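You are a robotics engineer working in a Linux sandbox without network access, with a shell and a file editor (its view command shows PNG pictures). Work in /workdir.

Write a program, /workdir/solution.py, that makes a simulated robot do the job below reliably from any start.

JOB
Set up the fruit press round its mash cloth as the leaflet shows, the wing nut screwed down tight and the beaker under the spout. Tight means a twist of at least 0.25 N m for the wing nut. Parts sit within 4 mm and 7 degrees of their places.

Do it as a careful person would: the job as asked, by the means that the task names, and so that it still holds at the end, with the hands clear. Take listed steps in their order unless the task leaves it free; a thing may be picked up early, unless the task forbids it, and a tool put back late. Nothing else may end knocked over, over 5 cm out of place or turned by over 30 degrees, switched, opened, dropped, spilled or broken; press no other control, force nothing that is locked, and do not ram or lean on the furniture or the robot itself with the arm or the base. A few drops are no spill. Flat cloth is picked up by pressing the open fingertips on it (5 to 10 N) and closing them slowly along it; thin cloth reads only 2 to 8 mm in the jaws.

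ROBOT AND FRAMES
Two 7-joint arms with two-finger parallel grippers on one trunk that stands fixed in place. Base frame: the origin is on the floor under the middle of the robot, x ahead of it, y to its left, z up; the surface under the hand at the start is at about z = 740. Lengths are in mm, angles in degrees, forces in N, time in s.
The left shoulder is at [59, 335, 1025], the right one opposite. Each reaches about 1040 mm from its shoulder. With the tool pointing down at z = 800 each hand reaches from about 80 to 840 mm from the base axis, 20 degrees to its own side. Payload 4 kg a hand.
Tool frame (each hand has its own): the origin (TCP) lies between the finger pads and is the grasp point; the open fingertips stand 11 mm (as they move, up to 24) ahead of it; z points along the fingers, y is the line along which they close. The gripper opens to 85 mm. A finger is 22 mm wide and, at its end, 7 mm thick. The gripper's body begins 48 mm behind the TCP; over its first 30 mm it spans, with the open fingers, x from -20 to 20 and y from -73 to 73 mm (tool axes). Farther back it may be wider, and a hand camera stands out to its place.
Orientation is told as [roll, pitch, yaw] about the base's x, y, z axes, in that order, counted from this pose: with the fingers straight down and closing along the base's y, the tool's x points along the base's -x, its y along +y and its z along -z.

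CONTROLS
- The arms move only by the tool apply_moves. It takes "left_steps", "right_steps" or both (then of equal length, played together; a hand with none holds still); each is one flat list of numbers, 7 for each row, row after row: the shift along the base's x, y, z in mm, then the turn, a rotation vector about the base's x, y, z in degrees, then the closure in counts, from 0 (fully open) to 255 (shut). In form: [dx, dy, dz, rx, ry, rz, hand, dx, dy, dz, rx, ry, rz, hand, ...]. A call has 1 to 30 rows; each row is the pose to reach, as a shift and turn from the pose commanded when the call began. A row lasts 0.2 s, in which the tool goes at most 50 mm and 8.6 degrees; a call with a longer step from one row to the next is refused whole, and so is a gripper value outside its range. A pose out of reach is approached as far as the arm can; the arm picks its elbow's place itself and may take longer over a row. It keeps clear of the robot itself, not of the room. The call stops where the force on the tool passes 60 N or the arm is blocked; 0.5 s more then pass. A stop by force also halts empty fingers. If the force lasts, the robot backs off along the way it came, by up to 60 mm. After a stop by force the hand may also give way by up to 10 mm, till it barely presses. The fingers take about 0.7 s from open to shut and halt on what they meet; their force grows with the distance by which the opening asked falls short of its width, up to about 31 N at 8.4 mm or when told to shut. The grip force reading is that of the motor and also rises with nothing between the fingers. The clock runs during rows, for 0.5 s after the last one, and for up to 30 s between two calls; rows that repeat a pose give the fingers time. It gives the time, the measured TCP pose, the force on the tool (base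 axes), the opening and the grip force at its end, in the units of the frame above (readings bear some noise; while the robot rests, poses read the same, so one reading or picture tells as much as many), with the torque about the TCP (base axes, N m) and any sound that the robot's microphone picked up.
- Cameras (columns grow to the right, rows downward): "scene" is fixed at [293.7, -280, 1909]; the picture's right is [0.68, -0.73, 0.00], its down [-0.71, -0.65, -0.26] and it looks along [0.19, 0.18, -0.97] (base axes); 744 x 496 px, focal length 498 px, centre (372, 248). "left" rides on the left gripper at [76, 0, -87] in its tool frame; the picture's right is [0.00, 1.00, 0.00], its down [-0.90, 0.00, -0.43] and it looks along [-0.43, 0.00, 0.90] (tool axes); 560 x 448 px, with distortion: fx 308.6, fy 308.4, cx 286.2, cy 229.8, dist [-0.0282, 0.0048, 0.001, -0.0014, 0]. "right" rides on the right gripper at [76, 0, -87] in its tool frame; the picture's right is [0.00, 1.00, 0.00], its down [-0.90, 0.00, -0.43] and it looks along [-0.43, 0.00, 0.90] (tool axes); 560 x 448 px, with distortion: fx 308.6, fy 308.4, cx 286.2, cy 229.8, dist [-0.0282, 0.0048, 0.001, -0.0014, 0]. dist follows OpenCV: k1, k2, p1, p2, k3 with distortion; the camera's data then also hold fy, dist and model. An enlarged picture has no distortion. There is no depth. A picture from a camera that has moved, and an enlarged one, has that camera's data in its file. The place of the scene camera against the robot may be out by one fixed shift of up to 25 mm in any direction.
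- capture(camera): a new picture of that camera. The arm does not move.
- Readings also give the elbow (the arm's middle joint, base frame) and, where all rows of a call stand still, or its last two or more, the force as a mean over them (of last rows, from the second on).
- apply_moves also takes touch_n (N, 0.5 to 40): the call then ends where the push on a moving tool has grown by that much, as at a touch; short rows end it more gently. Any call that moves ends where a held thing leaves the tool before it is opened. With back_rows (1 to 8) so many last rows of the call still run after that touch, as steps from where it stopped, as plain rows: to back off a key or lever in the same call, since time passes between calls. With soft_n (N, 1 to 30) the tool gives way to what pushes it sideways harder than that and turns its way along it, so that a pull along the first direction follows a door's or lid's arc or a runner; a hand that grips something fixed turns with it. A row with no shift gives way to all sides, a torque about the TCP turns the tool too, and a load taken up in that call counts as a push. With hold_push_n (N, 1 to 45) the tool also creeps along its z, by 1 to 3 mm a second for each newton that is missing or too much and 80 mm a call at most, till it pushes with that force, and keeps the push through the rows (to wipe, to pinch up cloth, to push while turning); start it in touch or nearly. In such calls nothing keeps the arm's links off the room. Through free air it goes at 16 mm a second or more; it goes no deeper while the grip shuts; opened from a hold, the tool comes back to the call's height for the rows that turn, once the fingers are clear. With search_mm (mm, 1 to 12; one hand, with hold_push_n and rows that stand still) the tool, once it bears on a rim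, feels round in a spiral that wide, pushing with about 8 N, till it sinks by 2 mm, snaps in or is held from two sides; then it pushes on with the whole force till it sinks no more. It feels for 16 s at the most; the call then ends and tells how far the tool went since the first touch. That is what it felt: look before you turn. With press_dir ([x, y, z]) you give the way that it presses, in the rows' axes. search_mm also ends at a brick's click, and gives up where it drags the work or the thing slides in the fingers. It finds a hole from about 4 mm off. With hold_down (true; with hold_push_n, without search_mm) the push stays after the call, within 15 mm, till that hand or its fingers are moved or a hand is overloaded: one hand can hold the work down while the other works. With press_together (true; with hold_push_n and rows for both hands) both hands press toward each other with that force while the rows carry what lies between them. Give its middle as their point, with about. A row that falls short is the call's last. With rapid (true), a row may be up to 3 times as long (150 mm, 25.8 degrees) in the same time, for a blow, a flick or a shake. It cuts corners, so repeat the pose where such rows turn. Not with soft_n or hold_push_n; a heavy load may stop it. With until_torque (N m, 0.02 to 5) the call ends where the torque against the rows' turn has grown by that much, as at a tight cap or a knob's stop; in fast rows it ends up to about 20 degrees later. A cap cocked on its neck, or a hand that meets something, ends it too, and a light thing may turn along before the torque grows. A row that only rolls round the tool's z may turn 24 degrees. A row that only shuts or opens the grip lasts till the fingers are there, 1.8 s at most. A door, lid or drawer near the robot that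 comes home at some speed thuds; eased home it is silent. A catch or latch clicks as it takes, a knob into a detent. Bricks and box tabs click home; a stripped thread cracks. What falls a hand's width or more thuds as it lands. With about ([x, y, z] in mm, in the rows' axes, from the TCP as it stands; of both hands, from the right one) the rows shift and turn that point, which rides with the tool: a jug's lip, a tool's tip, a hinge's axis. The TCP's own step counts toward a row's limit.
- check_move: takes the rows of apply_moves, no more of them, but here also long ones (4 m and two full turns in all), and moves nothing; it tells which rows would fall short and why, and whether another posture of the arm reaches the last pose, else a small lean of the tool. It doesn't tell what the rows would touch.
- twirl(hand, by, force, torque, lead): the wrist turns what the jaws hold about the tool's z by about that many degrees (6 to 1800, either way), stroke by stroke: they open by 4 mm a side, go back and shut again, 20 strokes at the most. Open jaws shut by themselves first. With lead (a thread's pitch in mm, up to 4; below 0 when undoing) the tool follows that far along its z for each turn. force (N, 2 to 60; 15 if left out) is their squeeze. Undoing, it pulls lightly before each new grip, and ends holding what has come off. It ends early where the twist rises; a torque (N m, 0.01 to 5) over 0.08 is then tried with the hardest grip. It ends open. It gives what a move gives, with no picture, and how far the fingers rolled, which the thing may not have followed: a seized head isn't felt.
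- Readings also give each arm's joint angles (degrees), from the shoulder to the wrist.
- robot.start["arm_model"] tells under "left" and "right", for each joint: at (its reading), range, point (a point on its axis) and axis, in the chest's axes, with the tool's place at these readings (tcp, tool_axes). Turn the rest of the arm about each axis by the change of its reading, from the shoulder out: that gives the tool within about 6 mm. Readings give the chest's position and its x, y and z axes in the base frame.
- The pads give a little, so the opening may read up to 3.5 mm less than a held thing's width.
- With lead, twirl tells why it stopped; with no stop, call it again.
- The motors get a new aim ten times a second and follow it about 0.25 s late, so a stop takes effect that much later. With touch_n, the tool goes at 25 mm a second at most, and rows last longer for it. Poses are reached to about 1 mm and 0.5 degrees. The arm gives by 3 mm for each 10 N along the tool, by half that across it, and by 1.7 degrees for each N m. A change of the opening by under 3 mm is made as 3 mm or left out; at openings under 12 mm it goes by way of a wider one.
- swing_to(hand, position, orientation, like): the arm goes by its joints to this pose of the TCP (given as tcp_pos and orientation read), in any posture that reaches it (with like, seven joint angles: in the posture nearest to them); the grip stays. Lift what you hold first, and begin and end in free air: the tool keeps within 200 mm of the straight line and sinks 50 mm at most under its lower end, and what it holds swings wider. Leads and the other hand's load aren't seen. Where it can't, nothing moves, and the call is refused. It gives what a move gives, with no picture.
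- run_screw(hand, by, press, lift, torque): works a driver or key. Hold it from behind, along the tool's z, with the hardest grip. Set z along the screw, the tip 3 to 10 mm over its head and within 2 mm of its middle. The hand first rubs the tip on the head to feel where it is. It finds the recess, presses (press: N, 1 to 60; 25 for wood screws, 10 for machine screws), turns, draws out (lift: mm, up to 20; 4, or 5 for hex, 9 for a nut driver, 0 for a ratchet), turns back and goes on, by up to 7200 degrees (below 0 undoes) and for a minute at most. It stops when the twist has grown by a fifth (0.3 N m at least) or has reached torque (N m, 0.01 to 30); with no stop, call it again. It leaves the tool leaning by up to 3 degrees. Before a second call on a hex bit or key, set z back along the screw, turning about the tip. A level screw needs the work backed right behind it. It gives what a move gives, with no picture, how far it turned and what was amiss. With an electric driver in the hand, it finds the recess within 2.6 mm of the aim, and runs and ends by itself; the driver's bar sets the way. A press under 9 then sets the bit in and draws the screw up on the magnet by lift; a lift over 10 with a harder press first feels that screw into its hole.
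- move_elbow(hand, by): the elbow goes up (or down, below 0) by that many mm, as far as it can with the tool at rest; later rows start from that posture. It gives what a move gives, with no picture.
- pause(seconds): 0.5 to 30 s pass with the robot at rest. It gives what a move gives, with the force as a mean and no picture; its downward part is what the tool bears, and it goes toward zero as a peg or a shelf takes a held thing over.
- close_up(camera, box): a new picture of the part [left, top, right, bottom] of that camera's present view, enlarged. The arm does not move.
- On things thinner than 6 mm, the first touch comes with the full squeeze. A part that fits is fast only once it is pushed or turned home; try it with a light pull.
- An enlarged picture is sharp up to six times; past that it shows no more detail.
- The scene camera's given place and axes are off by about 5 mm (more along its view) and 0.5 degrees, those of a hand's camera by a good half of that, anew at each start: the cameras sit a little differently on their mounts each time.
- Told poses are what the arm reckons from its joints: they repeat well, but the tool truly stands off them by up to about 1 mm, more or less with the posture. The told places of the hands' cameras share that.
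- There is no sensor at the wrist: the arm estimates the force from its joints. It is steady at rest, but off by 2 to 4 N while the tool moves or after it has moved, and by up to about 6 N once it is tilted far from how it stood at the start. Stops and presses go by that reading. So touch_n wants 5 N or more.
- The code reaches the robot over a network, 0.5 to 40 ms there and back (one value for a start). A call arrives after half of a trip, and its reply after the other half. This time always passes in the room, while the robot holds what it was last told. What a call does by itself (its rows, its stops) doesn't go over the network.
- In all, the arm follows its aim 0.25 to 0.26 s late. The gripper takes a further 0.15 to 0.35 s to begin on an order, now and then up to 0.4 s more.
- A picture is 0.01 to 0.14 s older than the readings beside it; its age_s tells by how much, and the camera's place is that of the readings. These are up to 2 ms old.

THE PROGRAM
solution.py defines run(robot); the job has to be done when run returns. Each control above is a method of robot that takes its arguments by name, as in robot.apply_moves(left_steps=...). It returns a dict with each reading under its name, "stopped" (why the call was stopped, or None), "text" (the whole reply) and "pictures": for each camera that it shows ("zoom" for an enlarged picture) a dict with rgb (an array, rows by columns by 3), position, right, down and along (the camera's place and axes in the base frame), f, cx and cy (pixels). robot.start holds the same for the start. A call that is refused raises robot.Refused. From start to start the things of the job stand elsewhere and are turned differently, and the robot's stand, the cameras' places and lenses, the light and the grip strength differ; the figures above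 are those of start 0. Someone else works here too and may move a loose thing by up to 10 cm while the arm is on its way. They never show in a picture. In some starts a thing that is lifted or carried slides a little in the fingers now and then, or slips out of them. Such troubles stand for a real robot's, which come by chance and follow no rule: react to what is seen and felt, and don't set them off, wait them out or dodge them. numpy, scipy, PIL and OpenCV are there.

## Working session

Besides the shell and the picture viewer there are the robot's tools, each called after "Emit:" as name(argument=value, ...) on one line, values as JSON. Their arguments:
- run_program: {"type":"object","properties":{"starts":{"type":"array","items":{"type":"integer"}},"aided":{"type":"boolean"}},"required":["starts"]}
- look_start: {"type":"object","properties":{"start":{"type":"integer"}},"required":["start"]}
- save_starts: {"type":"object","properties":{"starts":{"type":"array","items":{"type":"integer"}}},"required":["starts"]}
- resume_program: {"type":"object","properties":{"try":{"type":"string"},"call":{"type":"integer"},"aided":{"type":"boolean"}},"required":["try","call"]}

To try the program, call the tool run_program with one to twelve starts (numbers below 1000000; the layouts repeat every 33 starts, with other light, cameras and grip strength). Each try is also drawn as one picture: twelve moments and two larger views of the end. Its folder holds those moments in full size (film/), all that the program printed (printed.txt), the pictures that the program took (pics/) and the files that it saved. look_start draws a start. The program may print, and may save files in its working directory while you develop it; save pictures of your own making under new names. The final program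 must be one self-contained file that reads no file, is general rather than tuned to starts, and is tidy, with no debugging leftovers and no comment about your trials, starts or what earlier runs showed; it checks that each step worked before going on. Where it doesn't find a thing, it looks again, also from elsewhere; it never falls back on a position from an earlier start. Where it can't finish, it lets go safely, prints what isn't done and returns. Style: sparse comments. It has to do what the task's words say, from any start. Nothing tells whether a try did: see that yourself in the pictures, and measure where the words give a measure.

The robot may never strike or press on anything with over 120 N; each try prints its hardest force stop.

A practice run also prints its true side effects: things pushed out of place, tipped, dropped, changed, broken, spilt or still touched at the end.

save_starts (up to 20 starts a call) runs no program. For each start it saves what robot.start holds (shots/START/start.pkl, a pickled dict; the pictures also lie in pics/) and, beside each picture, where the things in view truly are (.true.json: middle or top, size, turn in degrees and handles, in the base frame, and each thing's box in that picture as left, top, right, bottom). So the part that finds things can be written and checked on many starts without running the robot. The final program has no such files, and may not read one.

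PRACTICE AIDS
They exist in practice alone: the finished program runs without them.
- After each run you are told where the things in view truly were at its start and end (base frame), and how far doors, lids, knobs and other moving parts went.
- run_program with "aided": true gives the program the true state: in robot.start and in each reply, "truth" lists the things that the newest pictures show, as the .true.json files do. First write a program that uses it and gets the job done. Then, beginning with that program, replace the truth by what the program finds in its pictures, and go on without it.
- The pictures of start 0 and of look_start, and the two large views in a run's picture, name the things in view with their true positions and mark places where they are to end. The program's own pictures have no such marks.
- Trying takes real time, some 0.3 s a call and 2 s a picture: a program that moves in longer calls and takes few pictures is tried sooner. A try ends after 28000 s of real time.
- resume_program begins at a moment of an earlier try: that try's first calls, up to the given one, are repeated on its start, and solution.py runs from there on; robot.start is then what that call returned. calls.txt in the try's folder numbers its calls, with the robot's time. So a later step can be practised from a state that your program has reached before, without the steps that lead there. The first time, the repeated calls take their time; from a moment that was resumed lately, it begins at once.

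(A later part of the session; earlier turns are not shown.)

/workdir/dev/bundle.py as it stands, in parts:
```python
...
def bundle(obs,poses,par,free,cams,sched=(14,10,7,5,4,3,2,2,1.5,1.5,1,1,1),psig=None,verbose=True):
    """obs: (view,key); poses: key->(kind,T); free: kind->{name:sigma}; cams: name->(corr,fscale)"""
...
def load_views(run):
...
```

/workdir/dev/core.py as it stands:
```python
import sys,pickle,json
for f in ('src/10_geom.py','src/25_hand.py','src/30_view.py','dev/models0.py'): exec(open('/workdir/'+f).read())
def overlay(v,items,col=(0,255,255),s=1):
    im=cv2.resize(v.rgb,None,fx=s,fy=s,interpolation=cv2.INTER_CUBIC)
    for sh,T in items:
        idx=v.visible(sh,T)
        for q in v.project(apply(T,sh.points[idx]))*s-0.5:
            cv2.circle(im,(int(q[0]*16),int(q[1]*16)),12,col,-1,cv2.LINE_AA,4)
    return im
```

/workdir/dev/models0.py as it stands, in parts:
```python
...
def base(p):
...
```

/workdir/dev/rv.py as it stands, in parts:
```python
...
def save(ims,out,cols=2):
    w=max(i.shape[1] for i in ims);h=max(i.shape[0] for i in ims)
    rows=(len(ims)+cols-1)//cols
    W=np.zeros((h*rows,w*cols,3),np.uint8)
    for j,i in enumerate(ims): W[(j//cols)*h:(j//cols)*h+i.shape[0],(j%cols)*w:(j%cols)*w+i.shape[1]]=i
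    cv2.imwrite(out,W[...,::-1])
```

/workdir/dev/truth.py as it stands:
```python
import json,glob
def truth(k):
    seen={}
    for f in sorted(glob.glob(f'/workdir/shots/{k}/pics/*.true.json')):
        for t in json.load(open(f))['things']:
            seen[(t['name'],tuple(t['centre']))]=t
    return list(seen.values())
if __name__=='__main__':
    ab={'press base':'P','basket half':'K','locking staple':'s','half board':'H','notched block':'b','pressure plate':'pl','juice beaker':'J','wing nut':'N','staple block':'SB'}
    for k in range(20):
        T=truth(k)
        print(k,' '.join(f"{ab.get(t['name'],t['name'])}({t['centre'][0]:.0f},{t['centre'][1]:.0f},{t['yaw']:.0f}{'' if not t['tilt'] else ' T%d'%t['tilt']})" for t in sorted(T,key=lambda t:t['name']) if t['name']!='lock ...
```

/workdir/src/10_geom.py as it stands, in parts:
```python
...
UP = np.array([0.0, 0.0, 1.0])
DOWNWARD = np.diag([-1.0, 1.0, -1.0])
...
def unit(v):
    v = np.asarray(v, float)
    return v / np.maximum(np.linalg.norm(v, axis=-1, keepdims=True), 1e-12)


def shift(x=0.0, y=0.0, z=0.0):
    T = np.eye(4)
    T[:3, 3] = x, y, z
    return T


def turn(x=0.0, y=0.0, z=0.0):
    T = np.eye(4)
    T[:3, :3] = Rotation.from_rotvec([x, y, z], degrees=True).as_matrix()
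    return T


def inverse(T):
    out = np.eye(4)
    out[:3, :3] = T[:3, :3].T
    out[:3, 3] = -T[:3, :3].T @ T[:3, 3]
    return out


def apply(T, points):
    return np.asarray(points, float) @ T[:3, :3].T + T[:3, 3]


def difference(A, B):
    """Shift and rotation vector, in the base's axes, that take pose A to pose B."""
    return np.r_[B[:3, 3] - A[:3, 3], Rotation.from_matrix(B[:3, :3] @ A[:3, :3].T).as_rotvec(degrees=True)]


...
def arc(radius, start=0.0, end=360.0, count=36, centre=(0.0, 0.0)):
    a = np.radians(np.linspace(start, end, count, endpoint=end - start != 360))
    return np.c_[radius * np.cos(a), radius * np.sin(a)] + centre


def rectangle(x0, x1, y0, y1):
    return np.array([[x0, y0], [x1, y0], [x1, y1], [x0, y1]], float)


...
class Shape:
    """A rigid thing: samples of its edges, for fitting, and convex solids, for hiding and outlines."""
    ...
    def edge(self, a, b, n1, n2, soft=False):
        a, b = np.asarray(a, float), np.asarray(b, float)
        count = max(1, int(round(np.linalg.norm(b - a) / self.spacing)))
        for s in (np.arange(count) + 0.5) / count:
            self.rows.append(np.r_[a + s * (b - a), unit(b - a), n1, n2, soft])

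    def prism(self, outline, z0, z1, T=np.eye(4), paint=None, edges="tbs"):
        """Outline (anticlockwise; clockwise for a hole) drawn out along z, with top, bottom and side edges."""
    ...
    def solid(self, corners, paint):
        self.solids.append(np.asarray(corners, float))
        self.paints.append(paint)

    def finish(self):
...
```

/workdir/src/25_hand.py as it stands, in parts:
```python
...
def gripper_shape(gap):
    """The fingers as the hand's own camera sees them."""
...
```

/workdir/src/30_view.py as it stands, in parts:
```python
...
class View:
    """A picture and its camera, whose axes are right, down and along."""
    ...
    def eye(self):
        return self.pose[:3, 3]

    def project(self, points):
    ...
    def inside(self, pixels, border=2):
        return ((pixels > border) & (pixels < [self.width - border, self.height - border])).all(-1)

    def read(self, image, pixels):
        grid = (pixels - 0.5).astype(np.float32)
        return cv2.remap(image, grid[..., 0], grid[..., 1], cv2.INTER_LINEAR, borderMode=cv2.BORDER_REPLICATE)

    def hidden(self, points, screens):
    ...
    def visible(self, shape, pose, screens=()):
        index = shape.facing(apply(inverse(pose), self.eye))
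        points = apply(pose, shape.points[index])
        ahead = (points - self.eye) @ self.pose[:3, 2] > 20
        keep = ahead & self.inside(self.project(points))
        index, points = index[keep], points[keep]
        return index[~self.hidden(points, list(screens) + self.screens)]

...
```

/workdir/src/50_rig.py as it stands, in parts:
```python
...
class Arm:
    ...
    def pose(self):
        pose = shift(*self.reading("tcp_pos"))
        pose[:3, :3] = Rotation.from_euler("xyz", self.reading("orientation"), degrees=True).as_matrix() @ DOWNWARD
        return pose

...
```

View /tmp/m1.png

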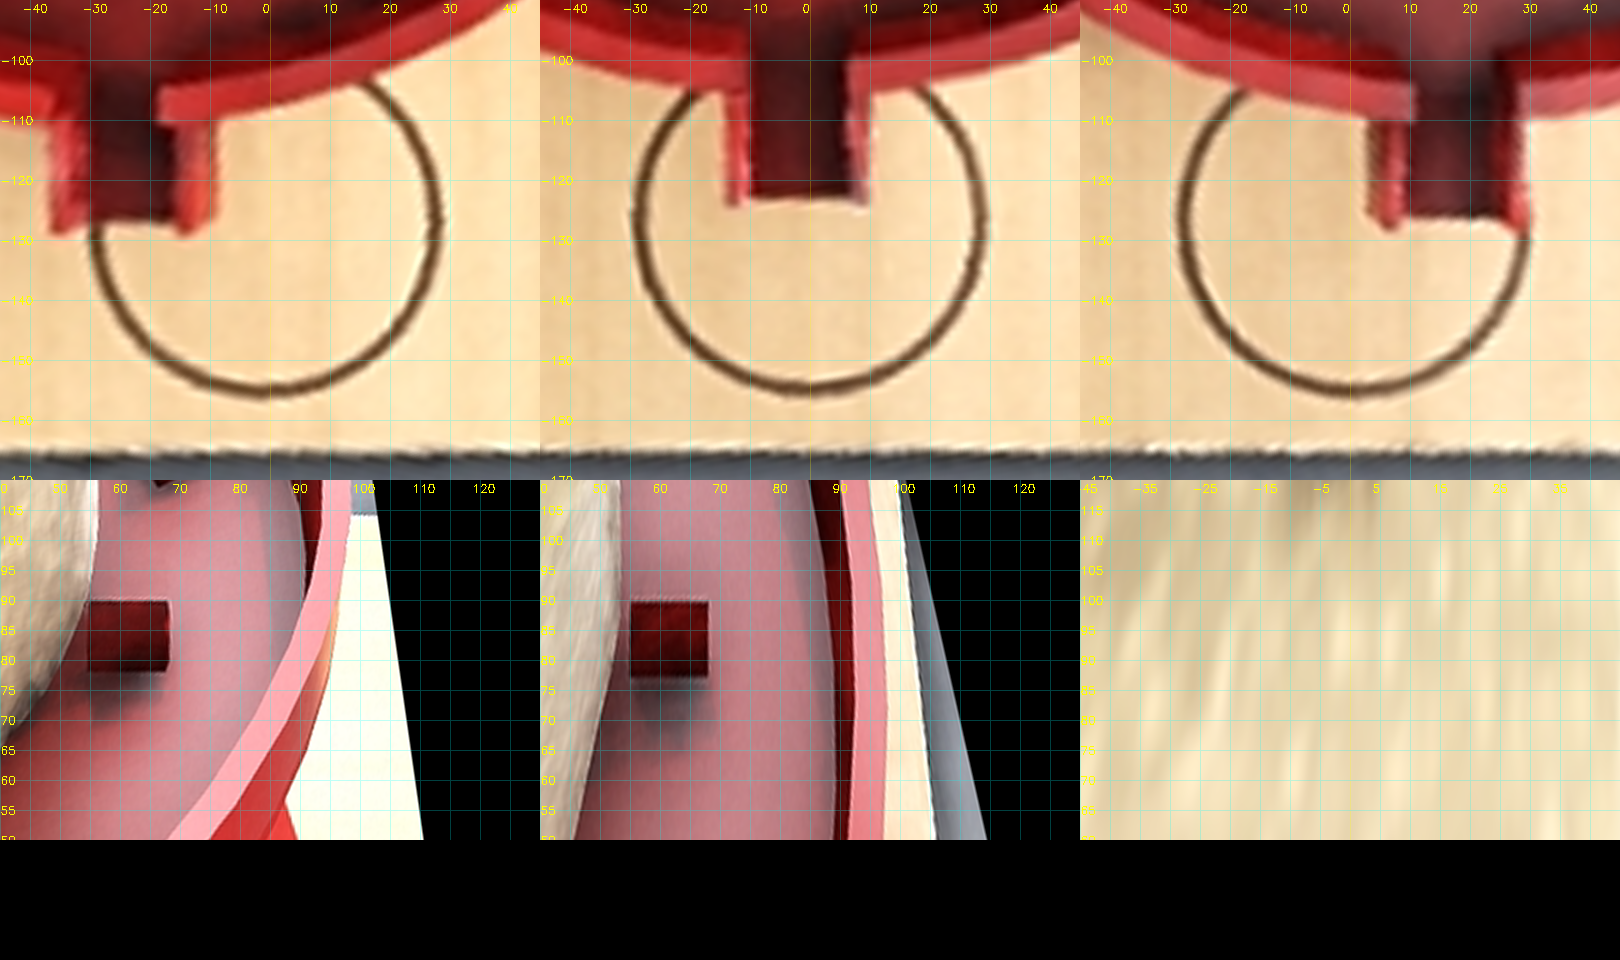

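```bash
cd /workdir; cat > /tmp/a.py <<'E'
exec(open('/workdir/dev/rv.py').read())
np.set_printoptions(suppress=True,linewidth=200)
V=load_views('/workdir/runs/008_start2')
ref={}
for v in V:
    M=inverse(v.tool)@v.told
    ref.setdefault(v.camera,M)
    print(v.camera,v.kind,v.told[:3,3].round(1),M[:3,3].round(2),difference(ref[v.camera],M)[3:].round(3), v.tool[:3,3])
L=pickle.load(open('/workdir/runs/008_start2/log.pkl','rb'))
print(L[3][2]['text']); print(L[4][2]['text']); print({k:v for k,v in L[4][2]['pictures']['right'].items() if k!='rgb'})
for n,kw,r,t in L[:8]: print(n, list(r['pictures'].keys()), round(t,2))
E
python3 /tmp/a.py; cat runs/008_start2/printed.txt | cut -c1-200
```

```text
right capture [ 408.3   63.  1160.1] [ 75.7    0.48 -87.78] [0. 0. 0.] [ 475.5   37.7 1069.1]
right close_up [ 408.3   63.  1160.1] [ 75.7    0.48 -87.78] [ 0.004 -0.    -0.002] [ 475.5   37.7 1069.1]
right close_up [ 408.2   63.  1160.1] [ 75.8    0.45 -87.78] [ 0.004 -0.    -0.002] [ 475.5   37.7 1069.1]
right capture [ 418.2  154.7 1140.1] [ 75.79   0.26 -87.59] [-0.066 -0.054 -0.064] [ 461.2   79.4 1063.3]
right capture [ 527.2  140.7 1150.3] [ 76.89   0.54 -87.84] [-0.086 -0.094 -0.04 ] [ 499.1   65.1 1065.9]
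right capture [ 544.8   44.6 1166.3] [ 76.94   0.1  -87.59] [-0.168 -0.03  -0.034] [ 481.1   33.4 1069.3]
right capture [ 531.4  -39.8 1159.6] [ 76.42  -0.47 -87.55] [-0.078  0.021 -0.07 ] [ 494.6   22.7 1068.8]
right capture [ 422.3 -143.6 1111. ] [ 75.69  -0.42 -87.17] [-0.04  -0.026 -0.112] [ 455.9  -51.  1050.8]
right close_up [ 422.3 -143.7 1111. ] [ 75.78  -0.46 -87.2 ] [-0.046 -0.023 -0.116] [ 455.9  -51.  1050.8]
right close_up [ 422.4 -143.7 1111. ] [ 75.75  -0.55 -87.18] [-0.049 -0.019 -0.121] [ 455.9  -51.  1050.8]
right capture [ 352.7 -199.9 1029.5] [ 75.26  -0.8  -86.85] [-0.011  0.019 -0.091] [ 408.7 -102.1 1007. ]
right close_up [ 352.8 -199.9 1029.5] [ 75.22  -0.88 -86.82] [-0.01   0.029 -0.101] [ 408.7 -102.1 1007. ]
right close_up [ 352.9 -199.9 1029.6] [ 75.12  -0.97 -86.87] [-0.015  0.039 -0.112] [ 408.7 -102.1 1007. ]
right capture [ 477.6   52.5 1042. ] [ 76.39   0.09 -88.04] [-0.105 -0.075 -0.047] [ 379.6   -3.8 1013.5]
left capture [ 525.6  200.2 1015.2] [ 76.01   0.21 -85.9 ] [0. 0. 0.] [600.5 227.4 932.7]
left capture [598.8 112.9 998.2] [ 76.12  -0.61 -85.58] [-0.077  0.065  0.046] [598.2 205.5 930.8]
left capture [ 676.6  214.3 1014.8] [ 76.67  -0.56 -85.43] [-0.186 -0.048  0.013] [597.4 227.7 932.8]
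left capture [599.1 359.8 986.7] [ 76.78   0.17 -86.04] [-0.09  -0.081  0.041] [599.4 260.6 927.9]
left capture [485.5 322.9 975.4] [ 77.17   0.33 -85.89] [ 0.01  -0.097 -0.034] [564.8 255.5 925.4]
left capture [342.7 214.6 941.4] [ 75.95   0.39 -85.57] [-0.002  0.026  0.04 ] [418.  241.3 859.5]
left capture [408.5 137.5 927.6] [ 76.19  -0.41 -85.7 ] [-0.034 -0.     0.012] [408.4 230.2 860.1]
left capture [475.8 226.  941.7] [ 76.86  -0.45 -85.68] [-0.137  0.035  0.059] [396.3 239.7 859.6]
left capture [409.2 338.  926.9] [ 77.01   0.46 -85.63] [-0.061 -0.109  0.01 ] [408.4 244.4 859.8]
left capture [408.7 337.8 926.8] [ 77.01   0.42 -85.63] [-0.048 -0.101  0.018] [408.1 244.2 859.7]
left capture [408.7 337.9 926.8] [ 77.01   0.42 -85.63] [-0.044 -0.096  0.015] [408.1 244.3 859.7]
left capture [408.7 337.9 926.8] [ 77.01   0.42 -85.63] [-0.042 -0.096  0.016] [408.1 244.3 859.7]
left capture [408.7 337.9 926.8] [ 77.01   0.42 -85.63] [-0.045 -0.096  0.012] [408.1 244.3 859.7]
left capture [408.7 337.9 926.8] [ 77.01   0.42 -85.63] [-0.044 -0.096  0.015] [408.1 244.3 859.7]
left capture [408.7 337.9 926.8] [ 77.01   0.42 -85.63] [-0.044 -0.096  0.015] [408.1 244.3 859.7]
taken
2.74 times; it has an f, cx and cy of its own
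left [ 330.  520. 1080.] None err [-0.2   0.2   0.2  -0.15 -0.13  0.1 ] J [-32.7, 2.7, 3.1, 97.5, -0.4, 79.8, 85.7] pred [492.   0.  80.  85.]
strain 0.06
right [ 476.   39. 1069.] None err [-0.02 -0.84  0.58 -0.19  0.07  0.01] J [27.2, 39.5, -32.2, 50.4, 17.5, 95.5, 108.3] pred [664.  -2.  94. 120.]
strain 0.34
right [ 462.   80. 1063.] None err [-0.42 -0.29  0.55 -0.04 -0.14 -0.19] J [41.9, 41.6, -20.0, 45.0, 20.1, 98.2, 64.7] pred [680.   7.  97.  71.]
strain 0.65
right [ 499.   65. 1066.] None err [-0.24 -0.05 -0.6   0.03  0.09  0.1 ] J [38.6, 44.7, -12.5, 36.9, 9.8, 101.3, 24.1] pred [698.   1. 101.  28.]
strain 0.0
right [ 481.   33. 1069.] None err [-0.31  0.56  0.49  0.12 -0.08  0.21] J [42.4, 29.5, -0.8, 63.2, 4.5, 80.9, -33.4] pred [629.   4.  81. -33.]
strain 0.06
right [ 495.   23. 1069.] None err [-0.04  0.2   0.28 -0.05  0.09 -0.  ] J [46.3, 36.2, 13.7, 51.8, -5.6, 93.1, -95.4] pred [ 664.    2.   93. -100.]
strain 0.0
right [ 457.  -51. 1050.] None err [-1.1   0.17  0.6   0.06 -0.12 -0.13] J [43.3, 15.0, 20.6, 91.5, -20.0, 63.1, -126.6] pred [ 522.  -13.   62. -133.]
strain 0.02
right [ 409. -102. 1007.] None err [-0.77 -0.08  0.48  0.26 -0.15 -0.2 ] J [33.5, 1.5, 20.3, 126.8, -51.7, 35.2, -94.5] pred [348. -50.  35. -96.]
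strain 0.0
right [ 355.   83. 1020.] out of reach err [  24.99  -86.35   -6.08   -3.     -0.16 -130.03] J [37.3, 49.4, -10.5, 47.2, -1.7, 117.6, -16.9] pred [552.  34.  74.  75.]
after pause [  24.69  -86.15   -5.58   -2.88   -0.15 -130.03]
[0.3, 0, 0] [0. 0. 0. 0. 0. 0.] [-0.8  0.8 -1.7]
[0.3, 0, 0] [ 0.8  -0.5   0.2  -0.07 -0.04  0.06] [-0.5  1.  -1.8]
[0.3, 0, 0] [ 0.5   0.6   0.    0.02  0.13 -0.06] [-0.2  1.1 -1.4]
[-0.3, 0, 0] [ 0.    0.    0.    0.05 -0.09  0.  ] [-0.2  1.1 -1.4]
[-0.3, 0, 0] [-0.7 -0.7  0.3  0.   0.   0. ] [ 0.7  0.8 -1.3]
[0, 0.5, 0] [ 0.1   1.3  -0.1  -0.07 -0.04  0.06] [ 1.   1.  -1.3]
[0, 0.5, 0] [ 0.    0.    0.    0.07  0.04 -0.06] [ 0.8  1.1 -1.2]
[0, -0.5, 0] [0. 0. 0. 0. 0. 0.] [ 0.9  1.  -1.2]
[0, 0, 0.5] [0.1 0.  0.  0.  0.  0. ] [ 0.9  1.  -1.1]
[0, 0, -0.5] [-0.1  0.   0.   0.   0.   0. ] [ 1.   1.  -1.3]
[0, 0, -1] [ 0.3  0.2 -1.1  0.   0.   0. ] [ 1.1  0.6 -1.2]
[1, 0, 0] [ 0.6 -0.9 -0.1  0.   0.   0. ] [ 0.9  0.7 -1.4]
[-1, 0, 0] [-0.8   0.8   0.1  -0.07 -0.04  0.06] [ 0.8  0.2 -1.8]
right [ 330. -520. 1080.] None err [ 0.1  -0.2   1.    0.08 -0.06  0.2 ] J [-25.3, 2.5, 10.8, 97.5, -0.6, 80.0, 86.4] pred [492.   0.  80.  85.]
strain 0.29
left [600. 227. 933.] None err [0.51 0.04 0.17 0.09 0.03 0.  ] J [-1.8, 38.7, -24.0, 75.9, 17.8, 66.9, 136.0] pred [580.   1.  65. 148.]
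strain 0.0
left [599. 205. 931.] None err [-0.8   0.47  0.1  -0.2   0.1  -0.08] J [17.8, 41.2, -3.0, 69.0, 14.0, 74.6, 65.7] pred [609.  12.  74.  67.]
strain 0.0
left [598. 227. 933.] None err [-0.56  0.52  0.27 -0.   -0.   -0.  ] J [16.3, 39.2, 10.8, 71.4, -7.1, 72.6, 4.5] pred [602.  -0.  72.  -1.]
strain 0.0
left [599. 260. 928.] None err [ 0.4   0.32 -0.39 -0.1  -0.19  0.16] J [12.8, 38.9, 27.5, 79.2, -36.2, 72.2, -66.9] pred [575. -19.  66. -80.]
strain 0.0
left [565. 255. 925.] None err [-0.24  0.    0.5  -0.01  0.14 -0.14] J [27.1, 27.0, 38.8, 106.2, -48.2, 46.3, -100.9] pred [ 454.  -25.   36. -121.]
strain 0.11
left [419. 241. 859.] None err [-0.64  0.43  0.16  0.07 -0.19 -0.2 ] J [-7.2, 25.7, -29.4, 118.1, 22.4, 39.2, 123.2] pred [386.   2.  37. 143.]
strain 0.0
left [408. 230. 860.] None err [ 0.4   0.17  0.38 -0.2  -0.1  -0.12] J [20.9, 26.1, -5.9, 114.1, 18.9, 47.0, 49.9] pred [410.  16.  46.  53.]
strain 0.0
left [397. 239. 859.] None err [-0.55  0.73  0.26 -0.08  0.12 -0.2 ] J [21.9, 22.9, 9.6, 118.2, -5.9, 41.9, 1.7] pred [390.  -0.  42.  -5.]
strain 0.0
left [408. 244. 860.] None err [ 0.4   0.43  0.08  0.1  -0.1  -0.28] J [23.6, 23.6, 27.1, 121.6, -34.8, 43.1, -61.2] pred [375. -21.  38. -77.]
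60 60.5
40 40.3
27 27.4
14 14.4
6 6.8
0 0.0
real time 53 cpu 1Traceback (most recent call last):
  File "/tmp/a.py", line 10, in <module>
    print(L[3][2]['text']); print(L[4][2]['text']); print({k:v for k,v in L[4][2]['pictures']['right'].items() if k!='rgb'})
                                                                          ~~~~~~~~~~~~~~~~~~~^^^^^^^^^
KeyError: 'right'
```

```bash
cd /workdir; cat > /tmp/a.py <<'E'
exec(open('/workdir/dev/rv.py').read())
np.set_printoptions(suppress=True,linewidth=200)
st=pickle.load(open('/workdir/shots/0/start.pkl','rb'))
v=View(st['pictures']['scene'],'scene')
def ray(v,p,z):
    d=v.pose[:3,:3]@np.r_[(np.array(p)-v.centre)/v.focal,1]; return v.eye+d*(z-v.eye[2])/d[2]
a,b=ray(v,(475,205),740),ray(v,(618,320),740); print(a,b,np.linalg.norm(a-b))
for z in (940,960,980,1000,1010):
    c,d=ray(v,(546,110),z),ray(v,(730,240),z); print(z,c,d,np.linalg.norm(c-d),np.linalg.norm(c-a),np.linalg.norm((c-a)[:2]))
ims=[]
for k in range(20):
    st=pickle.load(open(f'/workdir/shots/{k}/start.pkl','rb'))
    ims.append(cv2.resize(st['pictures']['right']['rgb'],None,fx=.6,fy=.6,interpolation=cv2.INTER_AREA))
save(ims,'/tmp/m1.png',5)
E
python3 /tmp/a.py; grep -il leaflet shots/*/pics/*.true.json | head -3; ls runs/008_start2
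```

```text
[ 781.88846039 -178.14691235  740.        ] [ 788.56092924 -605.98974836  740.        ] 427.89486344504144
940 [ 972.54269926 -169.0579536   940.        ] [ 990.25492712 -622.58538349  940.        ] 453.87316805890106 276.4627424612648 190.87076247870866
960 [ 958.53149804 -171.34777912  960.        ] [ 975.87814844 -615.51447775  960.        ] 444.5053008131034 282.22152816682745 176.77384127980994
980 [ 944.52029681 -173.63760464  980.        ] [ 961.50136975 -608.443572    980.        ] 435.1374335673056 289.9473194800772 162.69433940270315
1000 [ 930.50909559 -175.92743016 1000.        ] [ 947.12459107 -601.37266625 1000.        ] 425.76956632150785 299.4879284842566 148.63720701019375
1010 [ 923.50349498 -177.07234292 1010.        ] [ 939.93620173 -597.83721338 1010.        ] 421.08563269860895 304.88681952539906 141.61911142325854
calls.txt
film
film.png
log.pkl
pics
printed.txt
solution.py
```

View /tmp/m1.png

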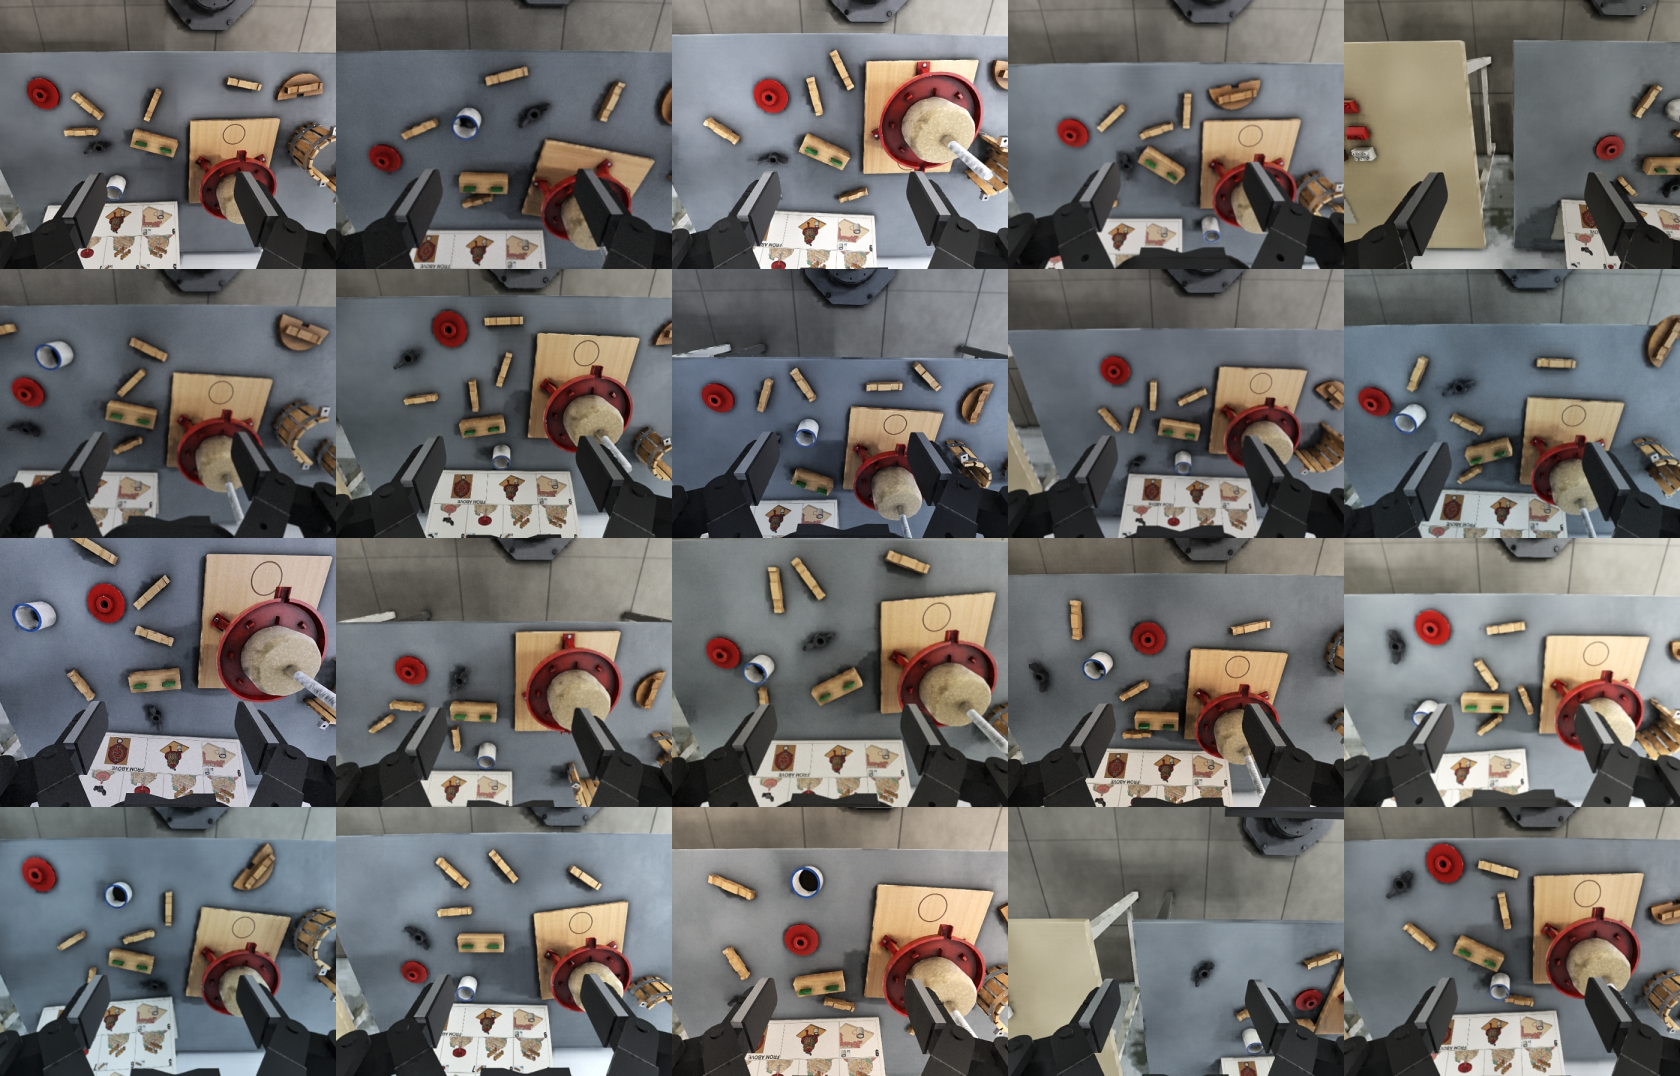

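```bash
cd /workdir; cat > src/20_parts.py <<'E'
# ---------------------------------------------------------------- the parts (z up, origin at the bottom)

ON_EDGE = turn(x=90)
TRAY_FLOOR, CLOTH_TOP, SPINDLE_TOP = 78.0, 150.0, 246.0
LUG_HOLE, LUG_TOP = np.array([10.2, 76.0]), 84.0
NOTCH, BATTEN_TOP = 24.0, 26.0
BEAKER_SPOT = np.array([0.0, -126.5, 12.0])


def base_shape():
    """Origin on the spindle's axis; the spout points along -y."""
    shape = Shape(5.0)
    shape.prism(rectangle(-115, 115, -165, 110), 0, 12, paint="wood", edges="ts")
    for angle in (90, 210, 330):
        shape.prism(rectangle(78, 112, -12, 12), 12, 16, turn(z=angle), "red", edges="")
        shape.prism(rectangle(74, 96, -8, 8), 16, 74, turn(z=angle), "red", edges="")
    shape.prism(arc(94, count=24), 73, TRAY_FLOOR, paint="red", edges="")
    outer, inner = arc(97, -85, 265, 25), arc(92, -85, 265, 25)
    for k in range(24):
        shape.prism([inner[k], outer[k], outer[k + 1], inner[k + 1]], TRAY_FLOOR, 93, paint="red", edges="")
    shape.prism(np.r_[arc(96.9, -85, 265, 61), arc(91.9, 265, -85, 61)], TRAY_FLOOR, 93, edges="t")
    shape.prism(rectangle(-9.5, 9.5, -112.5, -95), 75, 86, paint="red", edges="ts")
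    shape.solid(np.r_[np.c_[arc(53.2, count=20), np.full(20, TRAY_FLOOR)], np.c_[arc(53.2, count=20), np.full(20, 138)],
                      np.c_[arc(47, count=20), np.full(20, CLOTH_TOP)]], "cloth")
    shape.spacing = 2.0
    shape.prism(arc(6.9, count=24), CLOTH_TOP, SPINDLE_TOP - 3, paint="steel", edges="s")
    shape.prism(arc(5.2, count=16), SPINDLE_TOP - 3, SPINDLE_TOP + 0.4, paint="steel", edges="t")
    return shape.finish()


def basket_shape():
    """Origin on the basket's axis; the middle stave stands on +x."""
    shape = Shape(3.0)
    for k in range(-3, 4):
        shape.prism(rectangle(56.3, 63.1, -10.4, 10.4), 0, 92, turn(z=25.2 * k), "wood")
    hoop = arc(63.9, -86, 86, 15)
    for z0, z1 in ((12, 26), (69, 83)):
        for a, b in zip(hoop, hoop[1:]):
            shape.prism([0.98 * a, a, b, 0.98 * b], z0, z1, paint="steel", edges="")
            for z, way in ((z0, -UP), (z1, UP)):
                shape.edge(np.r_[a, z], np.r_[b, z], np.r_[unit(a + b), 0], way)
    shape.spacing = 1.5
    for k in (1, -1):
        shape.prism(rectangle(2.3, 18.4, *sorted((63 * k, 84 * k))), 73.2, LUG_TOP, paint="steel")
        shape.prism(arc(2.8, count=12, centre=LUG_HOLE * [1, k])[::-1], 73.2, LUG_TOP, edges="t")
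    return shape.finish()


def add_bar(shape, z0, z1, notched_below, T):
    top = [(40, z1), (33.5, z1), (32, z1 - 3), (16, z1 - 3), (14.5, z1)]
    top += [(-x, z) for x, z in top[::-1]]
    bottom = [(-x, z0 + z1 - z) for x, z in top] if notched_below else [(-40, z0), (40, z0)]
    shape.prism(bottom + top, -7, 7, T @ ON_EDGE)
    shape.prism(rectangle(-40, 40, z0 + 3 * notched_below, z1 - 3), -7, 7, T @ ON_EDGE, "wood", edges="")
    for x0, x1 in ((-40, -33.5), (-14.5, 14.5), (33.5, 40)):
        shape.prism(rectangle(x0, x1, z0, z1), -7, 7, T @ ON_EDGE, "wood", edges="")


def board_shape():
    """Origin at the middle of the full disc; the round side is +x."""
    shape = Shape(2.0)
    rim = arc(55, -89.5, 89.5, 25)
    shape.prism(np.r_[rim, [(0.4, 8), (7.8, 8), (7.8, -8), (0.4, -8)]], 0, 11.8)
    shape.prism(arc(55, -81.8, 81.8, 15), 0, 11.8, paint="wood", edges="")
    for k in (1, -1):
        shape.prism(rectangle(0.4, 8, *sorted((8 * k, 54.5 * k))), 0, 11.8, paint="wood", edges="")
    add_bar(shape, 11.8, BATTEN_TOP, False, shift(NOTCH) @ turn(z=90))
    return shape.finish()


def block_shape():
    shape = Shape(1.5)
    add_bar(shape, 0, 20, True, np.eye(4))
    return shape.finish()


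def plate_shape():
    shape = Shape()
    shape.prism(arc(37, count=48), 0, 8, paint="red")
    shape.prism(arc(15, count=32), 8, 20, paint="red")
    shape.prism(arc(7.8, count=24)[::-1], 0, 20, edges="t")
    return shape.finish()


def nut_shape():
    shape = Shape(1.2)
    shape.prism(arc(13.8, count=32), 0, 18, paint="dark")
    shape.prism(arc(8.4, count=24)[::-1], 0, 18, edges="t")
    for angle in (0, 180):
        wing = [(12.5, 3.8), (35.4, 9.4), (39.5, 25.7), (31, 29.5), (12.5, 16)]
        shape.prism(wing, -3.85, 3.85, turn(z=angle) @ ON_EDGE, "dark")
    return shape.finish()


def staple_shape():
    """Origin under the middle of the head."""
    shape = Shape(0.8)
    shape.prism(rectangle(-15, 15, -3, 3), 0, 16, paint="green")
    for x in (-10, 10):
        shape.prism(arc(2.0, count=16, centre=(x, 0)), -22, 0, paint="steel", edges="s")
    return shape.finish()


def holder_shape():
    shape = Shape(2.5)
    shape.prism(rectangle(-58, 58, -20, 20), 0, 30, paint="wood")
    return shape.finish()


def beaker_shape():
    shape = Shape()
    shape.prism(arc(24.6, count=36), 0, 49, paint="white", edges="bs")
    outer, inner = arc(25, count=18), arc(21.5, count=18)
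    for k in range(18):
        shape.prism([inner[k - 1], outer[k - 1], outer[k], inner[k]], 49, 52, paint="blue", edges="")
    shape.prism(arc(25), 49, 52, edges="tb")
    shape.prism(arc(21.5)[::-1], 49, 52, edges="t")
    return shape.finish()


def leaflet_shape():
    """Origin at the middle of the sheet's lower edge; it leans back along +x."""
    shape = Shape(8.0)
    shape.prism(rectangle(0, 3, -212, 212), 0, 299, turn(y=30), "paper")
    return shape.finish()


E
cat > dev/base.py <<'E'
import sys,pickle,json,glob,time
for f in sorted(glob.glob('/workdir/src/*.py')): exec(compile(open(f).read(),f,'exec'))
np.set_printoptions(suppress=True,linewidth=200,precision=2)
sys.path.insert(0,'/workdir/dev')
from truth import truth
NAMES={'press base':('base',(0,27.5)),'basket half':('basket',(-32.5,0)),'half board':('board',(-27.5,0)),'notched block':('block',(0,0)),'pressure plate':('plate',(0,0)),'juice beaker':('beaker',(0,0)),'wing nut':('nut',(0,0)),'staple block':('holder',(0,0)),'locking staple':('staple',(0,0))}
def tpose(t):
    n,o=NAMES[t['name']]
    return n,shift(*t['centre'][:2],t['foot_top_z'][0]+(22 if n=='staple' else 0))@turn(z=t['yaw'])@shift(*o)
def tposes(k): return [tpose(t) for t in truth(k) if t['name'] in NAMES]
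def save(ims,out,cols=2):
    ims=[np.dstack([i]*3) if i.ndim==2 else i for i in ims]
    w=max(i.shape[1] for i in ims);h=max(i.shape[0] for i in ims)
    rows=(len(ims)+cols-1)//cols
    W=np.zeros((h*rows,w*cols,3),np.uint8)
    for j,i in enumerate(ims): W[(j//cols)*h:(j//cols)*h+i.shape[0],(j%cols)*w:(j%cols)*w+i.shape[1]]=i
    cv2.imwrite(out,W[...,::-1])
def overlay(v,items,col=(0,255,255),s=1,im=None):
    if im is None: im=cv2.resize(v.rgb,None,fx=s,fy=s,interpolation=cv2.INTER_CUBIC)
    for sh,T in items:
        idx=v.visible(sh,T)
        for q in v.project(apply(T,sh.points[idx]))*s-0.5:
            cv2.circle(im,(int(q[0]*16),int(q[1]*16)),10,col,-1,cv2.LINE_AA,4)
    return im
def toolof(st,c):
    T=shift(*st[c+'_tcp_pos']); T[:3,:3]=Rotation.from_euler('xyz',st[c+'_orientation'],degrees=True).as_matrix()@DOWNWARD; return T
def start_views(k):
    st=pickle.load(open(f'/workdir/shots/{k}/start.pkl','rb')); V=[]
    for c in ('left','right'):
        v=View(st['pictures'][c],c); v.tool=toolof(st,c); v.screens=[(gripper_shape(85),v.tool,3.)]; V.append(v)
    return V
E
cat > /tmp/a.py <<'E'
exec(open('/workdir/dev/base.py').read())
rng=np.random.default_rng(0)
pts={'block':[(x,0,18) for x in range(-30,31,6)],'plate':[(*p,8) for p in arc(27,count=10)],'nut':[(x,0,z) for x,z in((-28,22),(28,22),(-20,18),(20,18))]+[(*p,18) for p in arc(10.5,count=6)],'staple':[(x,0,14) for x in (-9,0,9)],'beaker':[(*p,52) for p in arc(23.2,count=12)],'board':[(*p,12) for p in arc(45,-60,60,8)],'holder':[(x,y,30) for x in(-50,0,50) for y in(-12,12)],'base':[(x,-150,12) for x in (-90,-60,60,90)]}
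S={}
for k in range(20):
  for v in start_views(k):
    g=np.stack(np.meshgrid(np.arange(380,800,10.),np.arange(-550,500,10.),[740.]),-1).reshape(-1,3)
    g=g[v.inside(v.project(g))]; g=g[~v.hidden(g,v.screens)]
    c=v.read(v.rgb,v.project(g)[None])[0].astype(float); t=np.median(c,0)
    def feat(c):
        l=np.log((c+8)/(t+8)); return np.c_[l.mean(1),l[:,0]-l[:,2],l[:,0]-l[:,1],l[:,1]-l[:,2]]
    S.setdefault('T',[]).append(np.r_[t,0][None])
    for n,T in tposes(k):
        if n in pts:
            X=apply(T,pts[n]); 
            if v.inside(v.project(X)).all() and not v.hidden(X,v.screens).any():
                S.setdefault(n,[]).append(np.median(feat(v.read(v.rgb,v.project(X)[None])[0].astype(float)),0)[None])
print('L, R-B, R-G, G-B')
for n,x in S.items():
    x=np.concatenate(x); print(n,len(x)); print(np.percentile(x,[0,10,50,90,100],axis=0).T)
E
python3 /tmp/a.py
```

```text
L, R-B, R-G, G-B
T 40
[[ 82.   88.  106.  139.  153. ]
 [ 81.   91.8 108.  132.5 152. ]
 [ 77.   91.9 107.5 129.2 150. ]
 [  0.    0.    0.    0.    0. ]]
base 32
[[0.17 0.24 0.37 0.51 0.56]
 [0.24 0.31 0.42 0.52 0.59]
 [0.07 0.1  0.15 0.22 0.27]
 [0.16 0.21 0.27 0.31 0.35]]
staple 51
[[-1.28 -0.89 -0.65 -0.19  0.  ]
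 [-0.23 -0.12 -0.01  0.33  0.53]
 [-0.77 -0.67 -0.52 -0.05  0.19]
 [-0.06  0.34  0.48  0.66  0.72]]
board 46
[[-0.52 -0.37 -0.2   0.04  0.19]
 [ 0.46  0.55  0.72  0.83  0.87]
 [ 0.21  0.26  0.33  0.38  0.4 ]
 [ 0.24  0.28  0.38  0.46  0.49]]
block 86
[[-0.4  -0.01  0.3   0.42  0.56]
 [ 0.28  0.42  0.52  0.61  0.8 ]
 [ 0.09  0.13  0.19  0.25  0.33]
 [ 0.19  0.28  0.33  0.38  0.48]]
plate 18
[[-0.9  -0.86 -0.82 -0.75 -0.45]
 [ 1.11  1.42  1.56  1.64  1.77]
 [ 1.08  1.35  1.48  1.55  1.64]
 [ 0.04  0.05  0.08  0.11  0.11]]
nut 19
[[-1.35 -1.24 -0.87 -0.71 -0.7 ]
 [-0.19 -0.12 -0.08 -0.04  0.02]
 [-0.09 -0.06 -0.03 -0.01  0.03]
 [-0.11 -0.08 -0.05 -0.03 -0.01]]
holder 20
[[-0.44 -0.05  0.14  0.24  0.3 ]
 [ 0.39  0.44  0.51  0.6   0.67]
 [ 0.13  0.15  0.19  0.24  0.28]
 [ 0.28  0.3   0.34  0.38  0.38]]
beaker 16
[[-0.38 -0.24 -0.07  0.02  0.38]
 [-0.82 -0.68 -0.34 -0.11 -0.07]
 [-0.33 -0.26 -0.13 -0.04 -0.02]
 [-0.49 -0.42 -0.22 -0.06 -0.05]]
```

```bash
cd /workdir; cat > /tmp/a.py <<'E'
exec(open('/workdir/dev/base.py').read())
def ramp(x,a,b): return np.clip((x-a)/(b-a),0,1)
def tablecol(v):
    g=np.stack(np.meshgrid(np.arange(400,800,8.),np.arange(-500,500,8.),[740.]),-1).reshape(-1,3)
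    g=g[v.inside(v.project(g))]; g=g[~v.hidden(g,v.screens)]
    c=v.read(cv2.blur(v.rgb,(5,5)),v.project(g)[None])[0].astype(float)+8
    u=c[:,0]/c[:,2]; lo,hi=np.percentile(u,[10,40])
    return np.median(c[(u>=lo)&(u<=hi)],0)
def classes(v,t):
    l=np.log((cv2.GaussianBlur(v.rgb.astype(np.float32),(0,0),0.6)+8)/t)
    L=l.mean(2); rg=l[...,0]-l[...,1]; gb=l[...,1]-l[...,2]
    red=ramp(rg-gb,0.2,0.4)
    green=ramp(-rg,0.1,0.25)*ramp(gb,0.05,0.2)
    wood=ramp(rg+gb,0.27,0.45)*(1-red)*(1-green)
    blue=ramp(-rg-gb,0.1,0.3)
    plain=(1-red)*(1-green)*(1-wood)*(1-blue)
    return dict(red=red,green=green,wood=wood,blue=blue,white=plain*ramp(L,0.15,0.35),dark=plain*ramp(-L,0.45,0.8))
COL=dict(red=(255,0,0),green=(0,255,0),wood=(255,170,0),blue=(0,60,255),white=(255,255,255),dark=(200,0,255))
ims=[]
for k,i in ((2,1),(2,0),(1,1),(7,1),(10,1),(12,1),(17,1),(14,1),(16,0),(5,0),(9,0),(6,0)):
    v=start_views(k)[i]; t=tablecol(v); print(k,t)
    C=classes(v,t); ims.append(cv2.resize(sum(C[c][...,None]*np.array(COL[c]) for c in C).clip(0,255).astype(np.uint8),None,fx=.75,fy=.75,interpolation=cv2.INTER_AREA))
save(ims,'/tmp/m1.png',4)
E
python3 /tmp/a.py
```

```text
2 [139. 146. 156.]
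2 [132. 139. 150.]
1 [ 94. 100. 109.]
7 [ 95. 106. 123.]
10 [108. 116. 133.]
12 [103. 107. 106.]
17 [147. 146. 146.]
14 [161. 169. 173.]
16 [105. 120. 134.]
5 [132. 135. 139.]
9 [106. 112. 120.]
6 [101. 103. 106.]
```

View /tmp/m1.png

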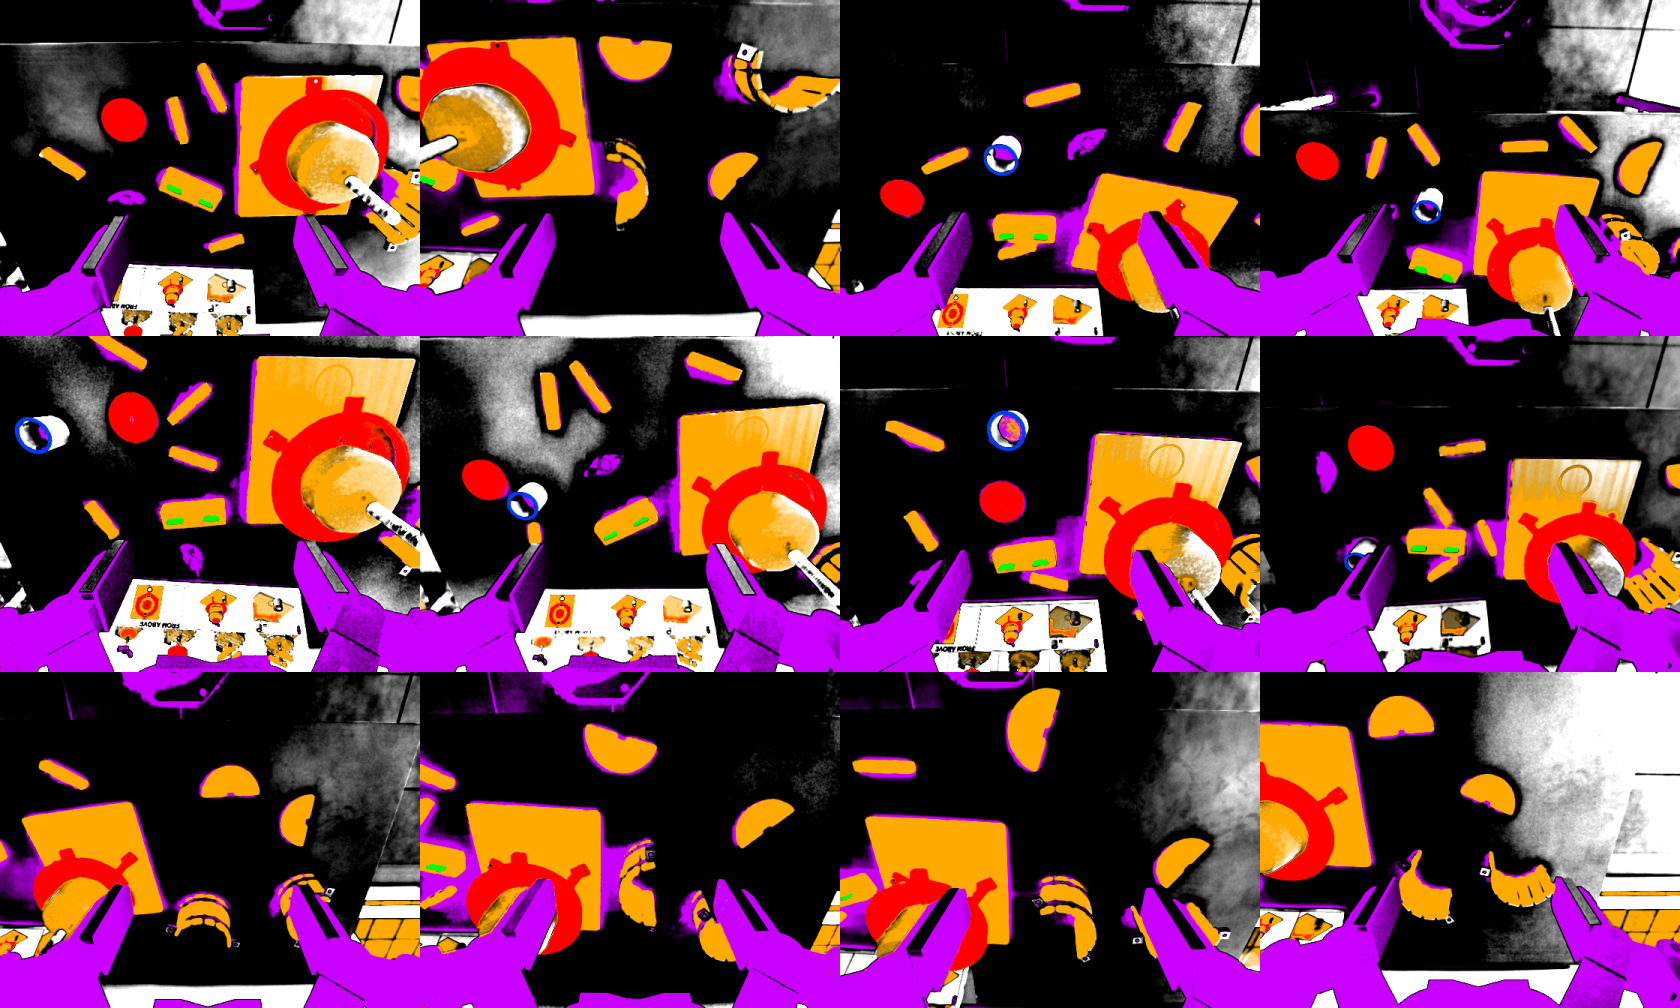

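```bash
cd /workdir; cat > /tmp/a.py <<'E'
exec(open('/workdir/dev/bundle.py').read())
V=load_views('/workdir/runs/008_start2')
for v in V:
    if v.kind!='capture': continue
    g=np.stack(np.meshgrid(np.arange(400,800,8.),np.arange(-500,500,8.),[740.]),-1).reshape(-1,3)
    g=g[v.inside(v.project(g))]; g=g[~v.hidden(g,v.screens)]
    c=v.read(cv2.blur(v.rgb,(5,5)),v.project(g)[None])[0].astype(float)+8
    u=c[:,0]/c[:,2]; lo,hi=np.percentile(u,[10,40])
    print(v.camera,np.median(c[(u>=lo)&(u<=hi)],0), v.rgb.mean().round(), v.rgb[400:440,10:60].mean().round())
E
python3 /tmp/a.py
```

```text
right [159. 167. 178.] 147.0 48.0
right [137. 144. 155.] 136.0 37.0
right [155. 162. 174.] 138.0 41.0
right [145. 152. 163.] 130.0 34.0
right [177. 186. 198.] 138.0 39.0
right [169. 177. 188.] 152.0 29.0
right [151. 157. 166.] 162.0 17.0
right [138. 144. 155.] 127.0 20.0
left [139. 146. 158.] 123.0 25.0
left [129. 135. 146.] 111.0 23.0
left [148. 155. 167.] 115.0 22.0
left [111. 116. 126.] 119.0 30.0
left [128. 134. 146.] 122.0 25.0
left [151. 158. 171.] 131.0 26.0
left [150. 157. 169.] 131.0 28.0
left [142. 148. 161.] 112.0 19.0
left [137. 136. 126.] 107.0 30.0
left [136. 137. 137.] 108.0 50.0
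left [137.  140.  149.5] 109.0 75.0
left [136. 141. 152.] 107.0 93.0
left [135.5 140.5 152. ] 105.0 105.0
left [136. 141. 153.] 104.0 110.0
left [137. 141. 153.] 104.0 114.0
```

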